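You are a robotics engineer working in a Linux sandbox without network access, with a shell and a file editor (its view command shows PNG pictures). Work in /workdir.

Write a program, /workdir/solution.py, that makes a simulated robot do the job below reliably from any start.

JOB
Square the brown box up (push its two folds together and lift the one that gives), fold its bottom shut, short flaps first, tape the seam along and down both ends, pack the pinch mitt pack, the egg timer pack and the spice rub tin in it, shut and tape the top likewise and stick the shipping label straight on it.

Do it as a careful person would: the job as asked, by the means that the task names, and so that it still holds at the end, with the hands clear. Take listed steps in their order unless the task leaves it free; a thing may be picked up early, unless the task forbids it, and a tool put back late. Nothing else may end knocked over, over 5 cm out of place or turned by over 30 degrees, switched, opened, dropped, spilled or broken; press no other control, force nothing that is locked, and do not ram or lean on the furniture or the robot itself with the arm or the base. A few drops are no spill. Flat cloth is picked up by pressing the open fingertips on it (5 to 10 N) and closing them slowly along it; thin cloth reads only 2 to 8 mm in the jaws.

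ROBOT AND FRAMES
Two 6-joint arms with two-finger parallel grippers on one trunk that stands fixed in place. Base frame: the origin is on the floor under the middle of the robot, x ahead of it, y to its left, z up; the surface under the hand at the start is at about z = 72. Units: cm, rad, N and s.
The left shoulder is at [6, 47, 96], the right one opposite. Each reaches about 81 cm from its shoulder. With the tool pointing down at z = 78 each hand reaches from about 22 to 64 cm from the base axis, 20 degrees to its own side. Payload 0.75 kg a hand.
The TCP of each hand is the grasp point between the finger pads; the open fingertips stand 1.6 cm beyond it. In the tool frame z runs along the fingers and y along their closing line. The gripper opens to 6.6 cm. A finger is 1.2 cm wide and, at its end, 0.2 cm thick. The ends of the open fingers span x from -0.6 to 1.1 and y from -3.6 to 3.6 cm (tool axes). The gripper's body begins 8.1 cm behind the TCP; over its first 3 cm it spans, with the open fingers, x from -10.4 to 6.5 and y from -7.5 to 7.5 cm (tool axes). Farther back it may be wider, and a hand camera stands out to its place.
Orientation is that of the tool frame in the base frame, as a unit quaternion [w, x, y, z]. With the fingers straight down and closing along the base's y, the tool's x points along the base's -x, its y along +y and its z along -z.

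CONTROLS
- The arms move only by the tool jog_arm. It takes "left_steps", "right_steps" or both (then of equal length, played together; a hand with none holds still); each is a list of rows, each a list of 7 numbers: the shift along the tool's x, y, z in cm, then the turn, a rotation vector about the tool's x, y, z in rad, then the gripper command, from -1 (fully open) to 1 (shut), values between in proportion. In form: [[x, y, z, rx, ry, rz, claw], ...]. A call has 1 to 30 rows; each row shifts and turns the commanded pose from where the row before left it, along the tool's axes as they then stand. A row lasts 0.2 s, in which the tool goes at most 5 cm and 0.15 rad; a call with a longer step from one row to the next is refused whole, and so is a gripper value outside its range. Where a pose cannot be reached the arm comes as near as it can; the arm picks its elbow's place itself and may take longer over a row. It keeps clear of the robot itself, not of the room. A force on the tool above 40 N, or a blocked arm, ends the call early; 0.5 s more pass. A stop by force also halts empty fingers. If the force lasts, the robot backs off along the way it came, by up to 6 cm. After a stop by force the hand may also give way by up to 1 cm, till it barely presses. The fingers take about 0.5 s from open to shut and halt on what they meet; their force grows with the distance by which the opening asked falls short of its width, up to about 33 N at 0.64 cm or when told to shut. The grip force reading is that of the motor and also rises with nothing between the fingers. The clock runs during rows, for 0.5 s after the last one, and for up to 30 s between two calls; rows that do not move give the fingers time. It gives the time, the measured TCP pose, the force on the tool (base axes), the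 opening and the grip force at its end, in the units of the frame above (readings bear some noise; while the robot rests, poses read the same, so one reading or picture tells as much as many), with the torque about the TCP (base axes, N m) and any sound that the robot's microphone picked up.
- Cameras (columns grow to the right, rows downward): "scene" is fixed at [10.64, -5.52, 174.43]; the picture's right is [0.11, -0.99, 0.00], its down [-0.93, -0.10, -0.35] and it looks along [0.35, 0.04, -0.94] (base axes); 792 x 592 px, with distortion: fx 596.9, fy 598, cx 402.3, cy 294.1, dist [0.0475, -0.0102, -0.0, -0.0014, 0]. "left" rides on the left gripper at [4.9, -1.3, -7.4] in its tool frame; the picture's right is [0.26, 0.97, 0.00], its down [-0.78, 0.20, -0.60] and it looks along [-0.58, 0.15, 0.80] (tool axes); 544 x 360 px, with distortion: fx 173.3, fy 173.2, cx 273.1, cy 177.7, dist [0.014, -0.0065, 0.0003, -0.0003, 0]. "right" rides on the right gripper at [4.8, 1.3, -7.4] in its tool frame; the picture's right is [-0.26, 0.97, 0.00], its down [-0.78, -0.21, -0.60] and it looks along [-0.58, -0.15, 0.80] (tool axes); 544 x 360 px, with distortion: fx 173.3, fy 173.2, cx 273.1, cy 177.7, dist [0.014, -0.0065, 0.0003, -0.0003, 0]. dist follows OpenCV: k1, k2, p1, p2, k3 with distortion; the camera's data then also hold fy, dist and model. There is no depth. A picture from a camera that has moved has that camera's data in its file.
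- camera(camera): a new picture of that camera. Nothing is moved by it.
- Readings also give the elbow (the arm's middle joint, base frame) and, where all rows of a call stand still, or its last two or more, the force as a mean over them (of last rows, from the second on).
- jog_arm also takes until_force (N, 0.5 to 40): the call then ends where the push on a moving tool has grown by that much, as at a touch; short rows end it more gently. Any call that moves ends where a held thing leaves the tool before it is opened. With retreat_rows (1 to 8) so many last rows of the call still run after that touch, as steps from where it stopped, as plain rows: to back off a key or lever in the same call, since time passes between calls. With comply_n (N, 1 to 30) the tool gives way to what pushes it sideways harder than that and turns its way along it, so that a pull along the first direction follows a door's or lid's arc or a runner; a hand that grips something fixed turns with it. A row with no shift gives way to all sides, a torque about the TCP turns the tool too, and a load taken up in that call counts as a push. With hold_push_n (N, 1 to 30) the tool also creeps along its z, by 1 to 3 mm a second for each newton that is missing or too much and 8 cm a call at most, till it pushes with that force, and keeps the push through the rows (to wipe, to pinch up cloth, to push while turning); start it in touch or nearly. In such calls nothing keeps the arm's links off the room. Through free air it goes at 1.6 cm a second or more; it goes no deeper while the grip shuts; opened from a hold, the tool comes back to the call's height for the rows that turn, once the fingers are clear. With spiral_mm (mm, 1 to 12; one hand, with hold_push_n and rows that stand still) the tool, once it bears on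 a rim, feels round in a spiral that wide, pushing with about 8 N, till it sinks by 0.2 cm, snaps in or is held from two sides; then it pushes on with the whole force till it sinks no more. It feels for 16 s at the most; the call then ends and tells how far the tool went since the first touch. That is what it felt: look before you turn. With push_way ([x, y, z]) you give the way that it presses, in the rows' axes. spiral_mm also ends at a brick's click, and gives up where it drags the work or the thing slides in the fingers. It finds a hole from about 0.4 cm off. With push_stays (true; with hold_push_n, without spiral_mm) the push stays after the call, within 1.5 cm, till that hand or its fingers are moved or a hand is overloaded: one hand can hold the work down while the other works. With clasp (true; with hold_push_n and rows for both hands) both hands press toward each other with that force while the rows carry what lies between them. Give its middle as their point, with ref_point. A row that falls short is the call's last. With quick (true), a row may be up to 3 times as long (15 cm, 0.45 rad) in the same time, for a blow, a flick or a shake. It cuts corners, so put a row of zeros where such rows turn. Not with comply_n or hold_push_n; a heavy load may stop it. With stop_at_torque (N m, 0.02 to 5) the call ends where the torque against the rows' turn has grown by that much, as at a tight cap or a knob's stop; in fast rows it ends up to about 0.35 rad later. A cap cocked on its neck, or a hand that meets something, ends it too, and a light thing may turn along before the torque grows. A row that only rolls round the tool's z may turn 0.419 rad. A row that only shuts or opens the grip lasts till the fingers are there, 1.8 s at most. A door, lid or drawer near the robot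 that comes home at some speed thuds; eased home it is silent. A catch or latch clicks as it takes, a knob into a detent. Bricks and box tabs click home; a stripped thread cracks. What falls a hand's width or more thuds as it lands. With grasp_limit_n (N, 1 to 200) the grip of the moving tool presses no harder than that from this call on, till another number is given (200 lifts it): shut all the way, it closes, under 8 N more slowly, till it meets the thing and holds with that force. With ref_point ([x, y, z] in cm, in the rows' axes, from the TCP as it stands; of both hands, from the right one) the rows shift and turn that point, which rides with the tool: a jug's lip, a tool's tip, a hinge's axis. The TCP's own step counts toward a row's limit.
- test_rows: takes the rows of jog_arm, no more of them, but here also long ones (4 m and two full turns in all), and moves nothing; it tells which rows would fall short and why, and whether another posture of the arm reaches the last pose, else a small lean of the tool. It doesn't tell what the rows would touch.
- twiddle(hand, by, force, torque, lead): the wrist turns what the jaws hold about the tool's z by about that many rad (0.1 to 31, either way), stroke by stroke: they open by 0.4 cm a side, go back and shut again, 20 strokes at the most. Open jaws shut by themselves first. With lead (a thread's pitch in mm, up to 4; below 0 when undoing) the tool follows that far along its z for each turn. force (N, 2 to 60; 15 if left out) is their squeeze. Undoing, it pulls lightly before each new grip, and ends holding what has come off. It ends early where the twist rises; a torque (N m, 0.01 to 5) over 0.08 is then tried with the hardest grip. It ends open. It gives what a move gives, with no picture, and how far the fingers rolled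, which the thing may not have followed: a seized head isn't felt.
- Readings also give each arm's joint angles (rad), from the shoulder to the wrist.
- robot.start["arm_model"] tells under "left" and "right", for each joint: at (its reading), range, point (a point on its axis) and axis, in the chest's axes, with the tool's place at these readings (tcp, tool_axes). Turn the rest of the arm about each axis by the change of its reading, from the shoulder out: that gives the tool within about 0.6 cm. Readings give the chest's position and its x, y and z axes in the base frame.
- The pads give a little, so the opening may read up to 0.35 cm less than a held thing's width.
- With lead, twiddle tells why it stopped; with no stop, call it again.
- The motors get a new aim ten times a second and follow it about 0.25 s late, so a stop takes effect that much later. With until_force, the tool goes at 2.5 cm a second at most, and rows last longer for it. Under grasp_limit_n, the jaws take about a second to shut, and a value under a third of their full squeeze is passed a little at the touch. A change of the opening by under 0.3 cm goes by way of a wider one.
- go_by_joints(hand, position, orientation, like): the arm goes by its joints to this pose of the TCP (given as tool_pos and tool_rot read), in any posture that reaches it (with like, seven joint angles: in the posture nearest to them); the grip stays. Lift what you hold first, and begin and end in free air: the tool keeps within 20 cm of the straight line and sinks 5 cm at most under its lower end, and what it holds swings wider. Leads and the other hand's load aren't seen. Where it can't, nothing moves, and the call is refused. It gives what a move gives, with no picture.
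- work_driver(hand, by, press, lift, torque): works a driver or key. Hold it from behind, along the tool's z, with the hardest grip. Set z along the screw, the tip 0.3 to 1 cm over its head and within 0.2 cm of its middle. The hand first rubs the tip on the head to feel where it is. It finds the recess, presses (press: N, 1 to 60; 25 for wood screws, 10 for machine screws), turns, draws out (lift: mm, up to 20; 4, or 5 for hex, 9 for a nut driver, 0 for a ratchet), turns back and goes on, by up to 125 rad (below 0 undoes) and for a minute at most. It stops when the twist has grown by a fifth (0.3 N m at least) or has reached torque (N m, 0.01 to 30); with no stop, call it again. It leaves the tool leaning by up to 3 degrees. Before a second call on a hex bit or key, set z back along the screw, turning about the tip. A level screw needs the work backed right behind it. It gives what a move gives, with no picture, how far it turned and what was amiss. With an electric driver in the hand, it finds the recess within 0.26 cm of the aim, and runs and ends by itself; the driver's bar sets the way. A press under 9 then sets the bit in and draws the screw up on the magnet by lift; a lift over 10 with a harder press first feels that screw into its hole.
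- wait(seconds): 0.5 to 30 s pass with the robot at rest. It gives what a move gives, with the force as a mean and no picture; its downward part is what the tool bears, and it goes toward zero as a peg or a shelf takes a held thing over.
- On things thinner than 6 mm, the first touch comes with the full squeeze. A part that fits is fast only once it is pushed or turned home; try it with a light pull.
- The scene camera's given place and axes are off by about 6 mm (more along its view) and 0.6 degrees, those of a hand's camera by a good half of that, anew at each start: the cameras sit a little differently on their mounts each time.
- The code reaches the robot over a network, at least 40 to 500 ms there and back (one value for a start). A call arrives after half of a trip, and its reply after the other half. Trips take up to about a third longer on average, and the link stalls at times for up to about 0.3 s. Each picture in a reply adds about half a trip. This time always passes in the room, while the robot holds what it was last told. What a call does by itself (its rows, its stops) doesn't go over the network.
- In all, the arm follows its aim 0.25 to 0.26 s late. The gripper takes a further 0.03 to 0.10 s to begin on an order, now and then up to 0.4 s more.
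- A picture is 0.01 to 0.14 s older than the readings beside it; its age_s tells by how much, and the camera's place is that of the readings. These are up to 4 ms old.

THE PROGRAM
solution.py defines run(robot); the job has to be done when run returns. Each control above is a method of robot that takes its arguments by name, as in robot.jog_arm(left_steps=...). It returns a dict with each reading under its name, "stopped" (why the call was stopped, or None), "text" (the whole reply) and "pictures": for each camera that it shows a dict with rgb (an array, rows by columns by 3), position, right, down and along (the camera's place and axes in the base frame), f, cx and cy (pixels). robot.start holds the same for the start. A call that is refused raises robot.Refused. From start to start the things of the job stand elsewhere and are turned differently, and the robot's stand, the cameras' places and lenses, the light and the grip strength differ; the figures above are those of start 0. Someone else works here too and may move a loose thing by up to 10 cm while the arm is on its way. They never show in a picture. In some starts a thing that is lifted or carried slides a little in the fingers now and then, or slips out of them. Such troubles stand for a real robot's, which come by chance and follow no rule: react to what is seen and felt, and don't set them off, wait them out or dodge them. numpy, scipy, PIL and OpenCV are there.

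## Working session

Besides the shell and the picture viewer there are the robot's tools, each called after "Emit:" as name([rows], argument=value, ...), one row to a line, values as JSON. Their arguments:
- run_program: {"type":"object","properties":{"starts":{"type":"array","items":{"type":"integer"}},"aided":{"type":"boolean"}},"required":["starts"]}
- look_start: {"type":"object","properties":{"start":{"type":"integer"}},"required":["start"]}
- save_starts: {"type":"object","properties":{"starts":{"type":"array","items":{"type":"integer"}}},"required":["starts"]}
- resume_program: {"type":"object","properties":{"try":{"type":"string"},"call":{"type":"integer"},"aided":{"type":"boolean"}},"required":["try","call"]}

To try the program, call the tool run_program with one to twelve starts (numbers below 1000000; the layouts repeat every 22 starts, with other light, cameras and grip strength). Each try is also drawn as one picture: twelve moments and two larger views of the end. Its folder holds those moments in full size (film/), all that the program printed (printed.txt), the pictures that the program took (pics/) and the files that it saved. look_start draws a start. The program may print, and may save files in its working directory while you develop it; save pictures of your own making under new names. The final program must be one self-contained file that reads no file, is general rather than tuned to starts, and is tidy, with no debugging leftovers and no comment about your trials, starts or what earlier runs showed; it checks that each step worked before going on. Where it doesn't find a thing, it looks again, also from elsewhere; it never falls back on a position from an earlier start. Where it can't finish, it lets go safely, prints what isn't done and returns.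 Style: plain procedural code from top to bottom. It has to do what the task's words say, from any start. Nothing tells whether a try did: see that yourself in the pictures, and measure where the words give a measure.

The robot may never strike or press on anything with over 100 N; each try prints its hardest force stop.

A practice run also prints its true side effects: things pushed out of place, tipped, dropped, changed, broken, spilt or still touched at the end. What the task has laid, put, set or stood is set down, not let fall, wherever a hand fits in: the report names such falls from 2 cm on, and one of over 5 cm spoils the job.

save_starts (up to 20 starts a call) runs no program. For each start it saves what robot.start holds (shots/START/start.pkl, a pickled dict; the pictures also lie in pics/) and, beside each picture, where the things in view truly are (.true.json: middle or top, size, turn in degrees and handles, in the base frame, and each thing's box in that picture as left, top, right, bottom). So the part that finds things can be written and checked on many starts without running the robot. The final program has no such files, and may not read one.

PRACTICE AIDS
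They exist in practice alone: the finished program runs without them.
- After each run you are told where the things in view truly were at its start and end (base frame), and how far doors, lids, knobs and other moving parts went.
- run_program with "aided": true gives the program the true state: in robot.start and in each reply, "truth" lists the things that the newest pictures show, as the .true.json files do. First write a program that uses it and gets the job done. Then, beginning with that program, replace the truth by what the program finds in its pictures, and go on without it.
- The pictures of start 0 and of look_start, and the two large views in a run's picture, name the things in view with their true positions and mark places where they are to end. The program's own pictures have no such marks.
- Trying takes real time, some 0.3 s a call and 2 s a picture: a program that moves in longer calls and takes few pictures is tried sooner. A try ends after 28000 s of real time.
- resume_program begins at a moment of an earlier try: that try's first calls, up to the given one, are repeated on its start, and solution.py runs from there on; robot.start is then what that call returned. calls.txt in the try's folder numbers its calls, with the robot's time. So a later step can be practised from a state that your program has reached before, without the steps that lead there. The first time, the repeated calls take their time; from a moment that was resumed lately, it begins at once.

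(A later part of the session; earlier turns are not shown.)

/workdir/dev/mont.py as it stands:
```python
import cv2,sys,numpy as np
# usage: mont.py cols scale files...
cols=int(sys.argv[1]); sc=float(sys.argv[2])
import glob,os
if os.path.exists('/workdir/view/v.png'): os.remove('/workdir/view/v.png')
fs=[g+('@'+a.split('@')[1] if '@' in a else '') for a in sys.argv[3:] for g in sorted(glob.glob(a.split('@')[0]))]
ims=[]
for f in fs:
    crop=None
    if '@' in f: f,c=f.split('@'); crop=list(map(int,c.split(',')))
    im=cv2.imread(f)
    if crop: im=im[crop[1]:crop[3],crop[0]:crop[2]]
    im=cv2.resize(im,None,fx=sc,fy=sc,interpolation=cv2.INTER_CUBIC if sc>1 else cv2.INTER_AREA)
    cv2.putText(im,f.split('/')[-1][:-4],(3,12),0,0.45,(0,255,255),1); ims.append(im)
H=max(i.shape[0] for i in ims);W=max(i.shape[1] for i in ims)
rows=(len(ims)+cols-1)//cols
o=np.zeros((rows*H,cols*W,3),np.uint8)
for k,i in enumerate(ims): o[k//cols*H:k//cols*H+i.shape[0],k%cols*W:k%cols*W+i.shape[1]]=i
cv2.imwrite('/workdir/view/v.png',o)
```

```bash
cd /workdir; dev/LS 2 150 'choose|unmoved|^(rise|upright|over|turned|folded|dragged|both|taped)|place |views'
```

```text
## runs/080_start3
=== 0 find the flat box go 0 call 0 t0 cpu 0
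 saw [3] flat [39.91 -10.94 -72.84] ERR [0.01 -0.14 0.16] [222. 0.99] 
 saw [31] flat [39.89 -10.56 -72.61] ERR False [] 
=== 1 find the other things go 0 call 31 t65 cpu 6
 saw [34] leaflet [72.2 -14.2 -84.] ERR [-9.4 -0.6 -2.] [0. 0.24] 
 saw [36] gun [42.81 -48.84 -5.9] ERR [0.41 0.26 0.1] [0.95 0.97] 
 saw [39] spice rub tin [35.1 28.79 -0.35] ERR [-0.4 -0.01 -41.35] [0.79 0.92] 
 saw [39] egg timer pack [41.1 21.76 41.37] ERR [-0.4 -0.04 0.37] [0.86 0.9] 
 saw [39] pinch mitt pack [46.92 14.83 38.64] ERR [-0.48 -0.17 1.64] [0.77 0.48] 
 saw [42] tray [41.08 21.81 40.75] ERR [-0.42 0.01 -0.25] [0.8 0.17] 
 saw [44] label [66.02 18.57 6.67] ERR [-0.58 0.17 -0.33] [0.99 0.46] 
=== 2 square the box up go 0 call 45 t86 cpu 7
 saw [50] flat [39.95 -10.6 -72.6] ERR False [545. 0.97] 
 berth [40. -10. -1.36] -78.0 0.9756380279133449 0.6076406665924086
 saw [66] flat [40.84 -9.61 -80.15] ERR False [548. 0.99] 
 anchor ((-3.984880280368799), (38, 0, 90, 0), (91.0151197196312))
 floor [-0.22 0.17]
# rise [85] t174 bbf:0 btf:0 bw:115 fbf:0 ftf:0 lbf:0 ltf:0 lw:65 rbf:0 rtf:0 rw:65 | ([41.5, -8.9, 72.2], -82.0, 0)
 span 33.15223327979674
# upright [92] t187 bbf:0 btf:0 bw:94 fbf:0 ftf:0 lbf:0 ltf:0 lw:86 rbf:0 rtf:0 rw:86 | ([41.5, -9.0, 72.3], -83.0, 1)
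# over [105] t212 bbf:0 btf:0 bw:45 fbf:1 ftf:0 lbf:0 ltf:0 lw:135 rbf:0 rtf:0 rw:135 | ([40.5, -11.8, 72.2], -82.0, 0)
 saw [112] box [40.53 -12.86 -81.26] [-5. 3. 3. 0. 4.] ERR [0.28 -0.61 0.01] [0.84 0.56 0.14 0.16 0.16 0.12] bbf:0 btf:0 bw:86 fbf:1 ftf:0 lbf:0 ltf:0
=== 3 stand the box upside down go 0 call 112 t238 cpu 12
# turned [127] t272 bbf:0 btf:0 bw:114 fbf:1 ftf:2 lbf:0 ltf:0 lw:66 rbf:1 rtf:0 rw:66 | ([37.9, -16.0, 85.1], -43.0, 90)
 saw [134] box [43.14 -13.69 -60.88] [2. 0. 8. -3. 1.] ERR [-2.26 -0.89 -17.21] [0.21 0.1] bbf:0 bw:114 fbf:1 ftf:2 lbf:0 ltf:0 lw:66 rbf:1 rtf:0 rw:6
 saw [140] box [44.26 -10.5 -43.52] [6. 1. 1. 12. 1.] ERR [-1.14 2.3 0.15] [0.6 0.21] bbf:0 bw:114 fbf:1 ftf:2 lbf:0 ltf:0 lw:66 rbf:1 rtf:0 rw:66
=== 4 fold the short bottom flaps go 0 call 140 t308 cpu 15
slid [149] r tip [29.91 -11.2 95.46] lag [0.11 -0.18 0.16] [0. -0. -1.] F [-6. -12. -2.] gap 0.24
 saw [157] box [38.16 -12.13 -89.27] [12. 3. 0. 2. 1.] ERR [0.36 0.22 -0.22] [0.88 0.15] bbf:0 bw:103 fbf:0 ftf:1 lbf:0 ltf:0 lw:77 rbf:1 rtf:0 rw:77
# folded [175] t383 bbf:0 btf:-1 bw:91 fbf:-1 ftf:3 lbf:143 ltf:0 lw:89 rbf:145 rtf:0 rw:89 | ([30.1, -12.5, 85.1], -90.0, 90)
 saw [182] box [38.55 -12.2 -89.5] [1. 87. 86. -0. 0.] ERR [0.2 0.3 -0.2] [0.83 0.74 0.79] bbf:0 btf:-0 bw:91 fbf:-1 ftf:2 lbf:93 ltf:0 lw:89 rbf:91 r
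=== 5 fold the long bottom flaps go 0 call 182 t431 cpu 19
slid [190] r tip [39.92 -22.44 95.49] lag [0.24 -0.23 0.19] [-0. 0. -1.] F [-11. -8. -3.] gap 0.27
 saw [197] box [40.27 -14.27 1.73] [3. 85. 78. 1. -1.] ERR [0.27 0.28 0.09] [0.8 0.24] bbf:0 btf:0 bw:92 fbf:0 ftf:0 lbf:93 ltf:0 lw:88 rbf:91 rtf:0 r
# folded [218] t498 bbf:74 btf:2 bw:92 fbf:85 ftf:-1 lbf:93 ltf:0 lw:88 rbf:91 rtf:0 rw:88 | ([40.1, -22.6, 85.1], 2.0, 90)
 saw [225] box [40.19 -14.11 1.77] [3. 85. 84. 47. 53.] ERR [0.19 0.24 0.13] [0.81 0.59 0.59 0.4] bbf:46 btf:2 bw:92 fbf:52 ftf:-1 lbf:93 ltf:0 lw:88 
=== 6 tape the bottom go 0 call 225 t544 cpu 23
 saw [227] gun [42.4 -48.63 -5.3] ERR [-0. 0.47 0.7] [0.92 0.97] 
 saw [230] gun [43.23 -48.72 -5.24] ERR [0.83 0.38 0.76] [0.96 0.95] 
gun [234] r tip [37.91 -49.82 72.58] lag [0.2 -0.1 0.13] [0. -0. -0.] F [-7. 1. 8.] gap 2.19
# before handover [242] t585 bbf:46 btf:2 bw:92 fbf:52 ftf:-1 lbf:93 ltf:0 lw:88 rbf:91 rw:88 | ([39.9, -22.6, 85.1], 2.0, 90)
deep [251] l tip [35.01 0.57 125.52] lag [0.27 0.17 0.14] [-0. 0. -0.] F [11. -10. 4.] gap 4.98
deep [251] r tip [35.75 -4.37 118.65] lag [-0.14 0.13 -0.22] [-1. 1. 0.] F [2. 3. 1.] gap 1.47
 gun slip [0.67 0.14 0.27] [-0.3 -0.05 1.29] 0.63 ERR [0.83 0.37 -0.29]
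(-16, 0, 5) [260] roller a -16.04 z 0.07 y 0.44 F [2. 1. 1.] 1.47
(-16, -4.5, 5) [270] roller a -15.95 z -4.44 y 0.37 F [-2. 0. 1.] 1.46
 call 273 ['heard: rip']
(-13.6, -4.5, 5, 6) [273] roller a -13.40 z -4.67 y 0.15 F [13. 3. -7.] 1.55
 call 274 ['heard: rip, rip']
(-13.6, -0.8, 5, 6, 2) [274] roller a -12.41 z 0.13 y 0.47 F [12. 1. -7.] 1.56
(-11.5, (0.6662120405586507), 15, 0.5) [275] roller a -11.28 z 0.57 y -0.03 F [21. 7. -6.] 1.45
 call 276 ['heard: rip, rip, rip']
(-2, 1.2, 15, 0.5, -11) [276] roller a -0.99 z 0.44 y -0.39 F [15. 5. -1.] 1.45
 call 280 ['heard: rip, rip, rip']
 call 281 ['heard: rip']
(11.5, 1.2, 30, 0.5, -7) [281] roller a 13.24 z 0.09 y -0.39 F [12. 7. -6.] 1.44
(13.6, -0.5, 50) [282] roller a 13.54 z 0.02 y -0.08 F [1. 1. 4.] 1.44
(13.6, -5.5, 50, -6, -1) [283] roller a 11.79 z -4.25 y -0.66 F [-1. 1. 4.] 1.44
 call 284 ['heard: snap']
(13.6, -5.5, 34, -3) [284] roller a 12.16 z -4.77 y -0.44 F [-1. 1. -15.] 1.44
(18, 5, 20) [285] roller a 17.91 z 5.20 y -0.19 F [2. 2. -13.] 1.44
# taped [287] t694 bbf:90 bw:92 fbf:90 ftf:0 lbf:93 ltf:0 lw:88 rbf:91 rtf:0 rw:88 | ([40.7, -22.6, 85.1], 3.0, 90)
laid [290] r tip [36.2 -49.87 72.59] lag [-0.32 0.08 0.13] [0. 1. 0.] F [4. -1. -2.] gap 1.44
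 saw [295] gun [42.55 -48.38 -4.19] ERR [-0.05 0.42 0.81] [0.93 0.97] 
 saw [300] box [40.9 -14.14 2.6] [2. 90. 84. 88. 88.] ERR [0.3 0.26 -0.21] [0.75 0.57] bbf:90 btf:2 bw:92 fbf:90 ftf:0 lbf:93 ltf:0 lw:88 rbf:91 rtf:0
=== 7 turn the box on its end go 0 call 300 t730 cpu 27
# turned [315] t764 bbf:90 btf:-0 bw:92 fbf:90 ftf:0 ltf:0 lw:88 rtf:0 | ([39.8, -22.0, 84.3], 94.0, 88)
 saw [322] box [39.26 -13.42 3.8] [-2. 0. 0. -3. -2.] ERR [0.01 0.43 -0.06] [0.64 0.26] bbf:90 btf:-0 bw:92 fbf:90 ftf:0 lbf:91 ltf:0 lw:88 rtf:0
=== 8 stand the box upright go 0 call 322 t777 cpu 29
# turned [337] t813 bbf:90 btf:-0 bw:92 fbf:90 ftf:0 ltf:0 rtf:0 rw:88 | ([37.4, -21.7, 77.2], 177.0, 90)
 saw [344] box [37.61 -13.25 -2.69] [-2. -10. 1. 3. 1.] ERR [0.11 0.2 0.36] [0.7 0.27] bbf:90 btf:-0 bw:92 fbf:90 ftf:0 lbf:90 ltf:0 lw:88 rbf:90 rtf:
=== 9 make room for packing go 0 call 344 t828 cpu 31
slid [352] r tip [37.74 -29.96 87.8] lag [-0.02 0.24 0.3] [-0. -0. -0.] F [12. 8. -0.] gap 0.26
 saw [359] box [38.07 -21.83 -0.44] [-2. 1. 0. -1. -1.] ERR [0.22 0.17 0.03] [0.79 0.72] bbf:90 btf:-0 bw:92 fbf:90 ftf:0 lbf:90 ltf:0 lw:88 rbf:90 rt
=== 10 pack the spice rub tin go 0 call 359 t858 cpu 32
 relay spice rub tin ((0.6065098586379195), array([36., -3., 0., 72.]), -15)
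 saw [364] spice rub tin [34.85 28.79 -1.03] ERR [-0.65 -0.01 -42.03] [1. 1.] 
at thing [369] l tip [34.75 29. 74.05] lag [-0.09 0.21 -0.14] [0. 0. 0.] F [-0. 0. 7.] gap 5.46
set [374] l tip [35.79 -2.63 73.94] lag [-0.2 0.36 -0.1] [0. 0. -0.] F [-4. 8. 4.] gap 5.46
 saw [381] spice rub tin [35.56 -2.46 0.06] ERR [0.16 0.24 18.06] [0.59 0.44] 
at thing [385] r tip [35.5 -2.34 73.75] lag [-0.05 0.12 -0.12] [0. 0. 0.] F [-5. -12. 4.] gap 5.41
set [389] r tip [38.18 -25.54 74.52] lag [0.15 0.1 -0.13] [0. 0. 0.] F [-5. -5. 4.] gap 5.41
# packed [393] t931 btf:-1 bw:92 fbf:90 ftf:0 lbf:90 ltf:0 lw:88 rbf:90 rtf:0 rw:88 | ([38.1, -30.0, 77.2], 179.0, 90)
 saw [393] spice rub tin [38.04 -25.63 89.56] ERR [-0.16 0.07 -11.44] [] 
=== 11 pack the egg timer pack go 0 call 393 t931 cpu 34
 relay egg timer pack ((0.5295077658807599), array([36., 0., 0., 72.]), 0)
 saw [397] egg timer pack [41.08 21.83 40.69] ERR [-0.42 0.03 -0.31] [1. 1.] 
at thing [401] l tip [40.91 21.92 73.83] lag [-0.17 0.08 -0.01] [0. 0. -0.] F [0. 0. 5.] gap 4.85
set [407] l tip [36. 0.27 73.58] lag [0.01 0.26 -0.06] [0. 0. -0.] F [-9. 13. 4.] gap 4.85
 saw [413] egg timer pack [35.9 0.49 0.72] ERR [0.2 0.39 0.72] [0.84 0.63] 
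at thing [418] r tip [35.86 0.39 73.49] lag [-0.04 -0.09 0.03] [-0. -0. 0.] F [-4. -9. 5.] gap 4.87
set [423] r tip [37.71 -17.94 74.3] lag [-0.39 0.09 0.05] [0. 0. -0.] F [-8. -4. 6.] gap 4.87
# packed [427] t1006 bbf:90 btf:-1 bw:92 fbf:90 ftf:-2 lbf:90 ltf:0 lw:88 rbf:90 rtf:0 rw:88 | ([38.1, -30.0, 77.2], 179.0, 90)
 saw [427] egg timer pack [38.1 -18.03 -90.44] ERR [0.3 0.37 0.56] [] 
=== 12 pack the pinch mitt pack go 0 call 427 t1006 cpu 34
 relay pinch mitt pack ((0.6126933846555422), array([36., -3., 0., 72.]), -15)
 saw [431] pinch mitt pack [47.04 15.27 37.39] ERR [-0.36 0.27 0.39] [1. 1.] 
at thing [436] l tip [47.08 15.2 74.09] lag [0.04 -0.08 -0.14] [0. -0. 0.] F [-5. 5. 5.] gap 5.06
set [442] l tip [36.07 -2.75 74.18] lag [0.07 0.25 0.14] [0. 0. -0.] F [-2. 4. 3.] gap 5.06
 saw [448] pinch mitt pack [36.05 -2.61 -1.18] ERR [0.05 0.19 -0.18] [1. 1.] 
at thing [453] r tip [35.73 -2.75 73.99] lag [-0.31 -0.14 0.1] [-0. 0. -0.] F [-4. -7. 5.] gap 5.05
set [459] r tip [38.13 -22.18 79.01] lag [0.07 -0.05 0.46] [-0. 0. -0.] F [1. 2. 4.] gap 5.05
# packed [463] t1082 bbf:90 btf:-1 bw:92 fbf:90 ftf:-2 lbf:90 ltf:0 lw:88 rbf:90 rtf:0 rw:88 | ([38.1, -30.0, 77.2], 179.0, 90)
 saw [463] pinch mitt pack [38.07 -22.13 89.56] ERR [0.07 -0.23 1.56] [] 
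=== 13 fold the short top flaps go 0 call 463 t1082 cpu 35
slid [471] r tip [29.72 -15.01 87.33] lag [-0.08 0.03 -0.17] [-0. 0. 1.] F [-8. -10. 0.] gap 0.27
 saw [478] box [38.01 -14.73 -86.86] [-3. 4. -0. -1. 3.] ERR [0.21 0.22 -0.16] [0.75 0.29] bbf:90 btf:-1 bw:92 fbf:90 ftf:0 lbf:90 ltf:0 lw:88 rbf:90 
# folded [496] t1148 btf:-1 bw:92 fbf:90 ftf:-3 lbf:90 ltf:144 lw:88 rtf:144 rw:88 | ([30.1, -15.6, 77.2], 92.0, 90)
 saw [503] box [38.4 -14.65 -88.2] [-3. 87. 84. -2. -1.] ERR [0.2 0.3 -0.08] [0.77 0.67 0.71] bbf:90 btf:-1 bw:92 fbf:90 ftf:-2 lbf:90 ltf:91 lw:88 rb
=== 14 fold the long top flaps go 0 call 503 t1196 cpu 38
slid [511] r tip [40.76 -22.61 87.47] lag [0.09 -0.41 -0.03] [-0. 0. -1.] F [-12. -8. -1.] gap 0.25
 saw [518] box [40.94 -14.49 1.45] [-2. 84. 78. -0. -1.] ERR [0.19 0.31 0.03] [0.79 0.23] bbf:90 btf:-1 bw:92 fbf:90 ftf:0 lbf:90 ltf:91 lw:88 rbf:90 
# folded [539] t1262 btf:75 bw:92 fbf:90 ftf:84 ltf:91 lw:88 rtf:92 rw:88 | ([41.3, -22.9, 77.2], -179.0, 90)
 saw [546] box [40.94 -14.45 1.3] [-2. 88. 87. 46. 50.] ERR [0.14 0.25 -0.11] [0.77 0.59 0.58 0.39] bbf:90 btf:45 bw:92 fbf:90 ftf:51 lbf:90 ltf:91 lw
=== 15 tape the top go 0 call 546 t1309 cpu 42
 saw [548] gun [42.52 -48.31 -3.9] ERR [-0.08 0.49 1.1] [0.93 0.97] 
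 saw [550] gun [43.38 -48.42 -4.01] ERR [0.78 0.38 0.99] [0.96 0.96] 
gun [555] r tip [38.02 -49.56 72.39] lag [0.13 -0.02 -0.05] [0. -0. 0.] F [-0. -0. -4.] gap 2.02
# before handover [563] t1348 btf:45 bw:92 ftf:51 ltf:91 rtf:92 rw:88 | ([41.3, -22.9, 77.2], -179.0, 90)
deep [573] l tip [34.84 0.56 125.54] lag [0.09 0.16 0.15] [-0. 0. -0.] F [11. -8. 2.] gap 5.0
deep [573] r tip [33.94 -2.99 117.57] lag [-1.89 1.51 -1.27] [-2. 1. 3.] F [-1. -0. -1.] gap 1.98
 gun slip [0.03 -1.62 0.05] [0.05 0.1 -0.3] 0.27 ERR [0.98 -0.08 1.05]
TROUBLE 583 the tape gun does not sit in the hand as it should [('tape_seam', 1922), ('line_gun_up', 1874)]
laid [592] r tip [37.09 -50.15 72.18] lag [-0.13 -0.39 -0.27] [-0. 0. -1.] F [1. -1. 5.] gap 1.8
 saw [597] gun [42.24 -49.14 -5.73] ERR [-0.06 0.46 0.27] [0.93 0.96] 
=== 15 tape the top go 1 call 598 t1435 cpu 43
 saw [600] gun [42.22 -49.17 -5.83] ERR [-0.08 0.43 0.17] [0.94 0.97] 
 saw [604] gun [43.13 -49.31 -5.97] ERR [0.83 0.29 0.03] [0.99 0.95] 
gun [608] r tip [37.67 -50.18 72.51] lag [0.06 0.05 0.06] [0. -0. -0.] F [-8. 1. 5.] gap 2.17
# before handover [616] t1471 btf:45 bw:92 ftf:51 ltf:91 rtf:92 rw:88 | ([41.3, -22.9, 77.2], -179.0, 90)
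deep [625] l tip [34.75 0.58 125.34] lag [0.01 0.18 -0.04] [0. 0. -0.] F [9. -9. 1.] gap 5.02
deep [625] r tip [33.65 -3.12 118.61] lag [-2.16 1.38 -0.25] [-1. 0. 3.] F [2. 2. 0.] gap 2.42
TROUBLE 625 the tape gun is not properly in the right hand [('tape_seam', 1921), ('deepen_grip', 1790), ('check_grip', 399)]
laid [632] r tip [36.8 -49.9 72.17] lag [-0.42 -0.14 -0.29] [0. 1. -1.] F [2. -1. 12.] gap 1.84
 saw [637] gun [42.08 -48.95 -5.11] ERR [0.08 0.45 0.89] [0.91 0.96] 
=== 15 tape the top go 2 call 638 t1526 cpu 44
SystemError: out of patience

END call 638 t1526 cpu 44
## runs/080_start6
=== 0 find the flat box go 0 call 0 t0 cpu 0
 saw [3] flat [41.47 -7.84 -89.92] ERR [0.17 0.66 0.08] [223. 1.] 
 saw [33] flat [41.55 -8.2 -90.01] ERR [0.25 0.3 -0.01] [] 
=== 1 find the other things go 0 call 33 t73 cpu 5
 saw [36] leaflet [66.3 -10.5 -90.] ERR [-9. 0.5 0.] [0. 0.24] 
 saw [38] gun [44.03 -44.78 0.14] ERR [0.73 0.22 0.14] [0.95 0.94] 
 saw [41] spice rub tin [34.61 32.11 1.25] ERR [0.11 0.11 10.25] [0.84 0.92] 
 saw [41] egg timer pack [43.48 30.51 80.4] ERR [-0.12 0.01 -0.6] [0.78 0.98] 
 saw [41] pinch mitt pack [52.33 29.11 77.39] ERR [-0.17 0.11 0.39] [1.01 0.99] 
 saw [44] tray [43.63 30.78 80.63] ERR [0.03 0.28 -0.37] [0.85 0.21] 
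 saw [46] label [64.48 21.07 0.08] ERR [-0.22 0.07 0.08] [0.99 0.51] 
=== 2 square the box up go 0 call 47 t96 cpu 6
 saw [52] flat [41.58 -8.29 -89.94] ERR [0.28 0.21 0.06] [527. 1.] 
 anchor (0.0, (44, 0, 90, 0), (96.87864843666407))
 floor [-0.25 0.15]
# rise [70] t151 bbf:0 btf:0 bw:178 fbf:-0 ftf:0 lbf:0 ltf:0 lw:2 rbf:0 | ([45.0, -5.4, 76.1], -94.0, 19)
 span 39.7651120235151
TROUBLE 72 the box did not open [('open_box', 1469), ('square_up', 1421)]
=== 2 square the box up go 1 call 80 t181 cpu 8
 saw [85] box [43.11 -6.48 -95.04] [84. -0. 0. -6. -1.] ERR False [0.13 0.15 0.25 0.4 0.85 0.93] bbf:0 btf:0 bw:178 fbf:0 ftf:-0 lbf:0 ltf:0 lw:2 rbf:
 saw [90] flat [43.25 -6.95 -94.53] ERR False [530. 0.99] 
 anchor (0.0, (44, 0, 90, 0), (96.87864843666408))
 floor [-0.28 0.15]
# rise [108] t244 bbf:0 btf:0 bw:112 fbf:0 ftf:0 lbf:0 ltf:0 lw:68 rbf:0 rtf:0 | ([45.1, -4.6, 72.2], -100.0, 0)
 span 32.580460713748664
# upright [115] t259 bbf:0 btf:0 bw:90 fbf:3 ftf:0 lbf:0 ltf:0 lw:90 rbf:0 | ([44.9, -4.7, 72.4], -101.0, 3)
# over [127] t284 bbf:0 btf:0 bw:45 fbf:1 ftf:0 lbf:0 lw:135 rbf:0 rtf:0 rw:135 | ([41.8, -6.9, 72.2], -95.0, 0)
 saw [134] box [41.87 -8.78 -94.73] [-4. 2. 1. 1. 1.] ERR [0.27 -0.48 -0.01] [0.87 0.7 0.26 0.21 0.16 0.07] bbf:0 btf:0 bw:86 fbf:1 lbf:0 ltf:0 lw:94 
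=== 3 stand the box upside down go 0 call 134 t311 cpu 14
# turned [147] t344 bbf:0 btf:0 bw:114 fbf:1 lbf:0 ltf:0 lw:66 rbf:1 rtf:0 rw:66 | ([33.1, -10.1, 85.1], -69.0, 90)
 saw [152] box [41.08 -7.22 -69.26] [1. 3. -2. 10. -4.] ERR [-0.22 3.28 0.07] [0.49 0.19] bbf:0 btf:0 bw:114 fbf:1 ftf:0 lbf:0 ltf:0 lw:66 rbf:1 rtf:0
 saw [158] box [41.43 -7.39 -68.38] [-0. 4. -3. 7. 3.] ERR [0.13 3.11 0.95] [0.36 0.22] bbf:0 btf:0 bw:114 fbf:1 ftf:0 lbf:0 ltf:0 lw:66 rbf:1 rtf:0 r
TROUBLE 158 the box is not to be seen as it should stand [('stand_upside_down', 1558), ('turn_box', 1553), ('find_box', 1096)]
=== 3 stand the box upside down go 1 call 164 t395 cpu 17
SystemError: out of patience

END call 164 t395 cpu 17
```

```bash
cd /workdir && for r in 3 6; do ls -l --time-style=+%H:%M:%S runs/080_start$r | awk '{print $6,$7}' | grep -E 'cp_|film.png' | sort | tr '\n' ' '; echo; done; nproc; grep -E "unmoved" runs/080_start3/log.txt | awk '{print $2,$3}' | tr '\n' ';'; python3 dev/mont.py 3 0.75 runs/080_start3/0562_left.png runs/080_start3/0615_left.png runs/080_start3/0241_left.png runs/080_start3/05[78]?_left.png runs/080_start3/025[4-9]_left.png
```

```text
00:00:00 film.png 00:01:23 cp_0.pkl 00:02:26 cp_1.pkl 00:02:48 cp_2.pkl 00:05:41 cp_3.pkl 00:06:44 cp_4.pkl 00:08:54 cp_5.pkl 00:10:49 cp_6.pkl 00:14:17 cp_7.pkl 00:15:00 cp_8.pkl 00:15:50 cp_9.pkl 00:16:22 cp_10.pkl 00:17:33 cp_11.pkl 00:18:43 cp_12.pkl 00:19:53 cp_13.pkl 00:21:56 cp_14.pkl 00:24:00 cp_15.pkl 
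00:00:00 film.png 00:01:23 cp_0.pkl 00:02:28 cp_1.pkl 00:02:53 cp_2.pkl 00:06:43 cp_3.pkl 
2
0.78 0.74;0.75 0.73;0.95 0.95;0.73 0.71;0.93 0.93;0.93 0.93;0.93 0.93;0.82 0.82;0.96 0.92;0.91 0.91;0.84 0.84;0.83 0.76;0.91 0.91;0.92 0.92;0.93 0.93;
```

View /workdir/view/v.png

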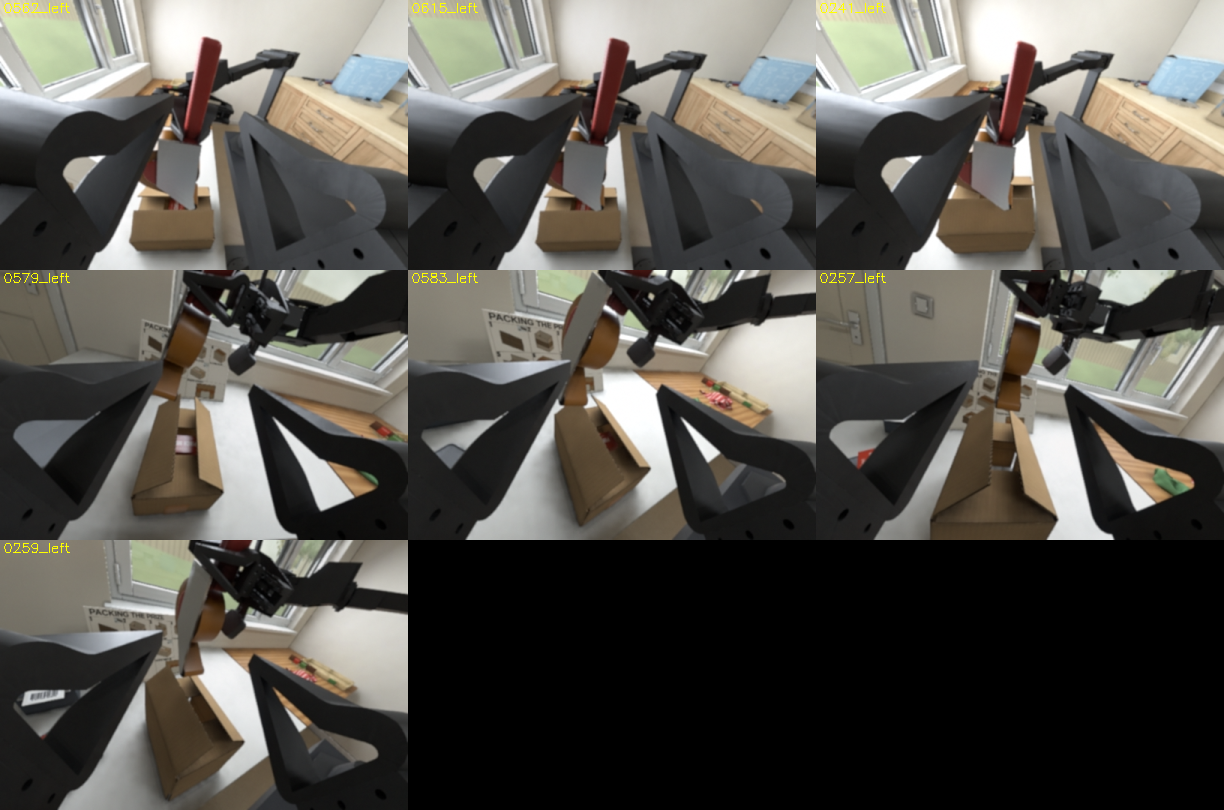

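```bash
cd /workdir && wc -l src/* && ls runs | tail -5
```

```text
  154 src/10_geo.py
  252 src/20_move.py
  155 src/25_plan.py
  305 src/30_see.py
  159 src/35_things.py
   81 src/37_boxsee.py
   83 src/40_flat.py
   61 src/45_survey.py
  222 src/50_square.py
  218 src/55_box.py
  236 src/60_gun.py
  126 src/65_pack.py
   82 src/70_label.py
   82 src/90_run.py
 2216 total
077_start7
078_start3
079_start3
080_start3
080_start6
```

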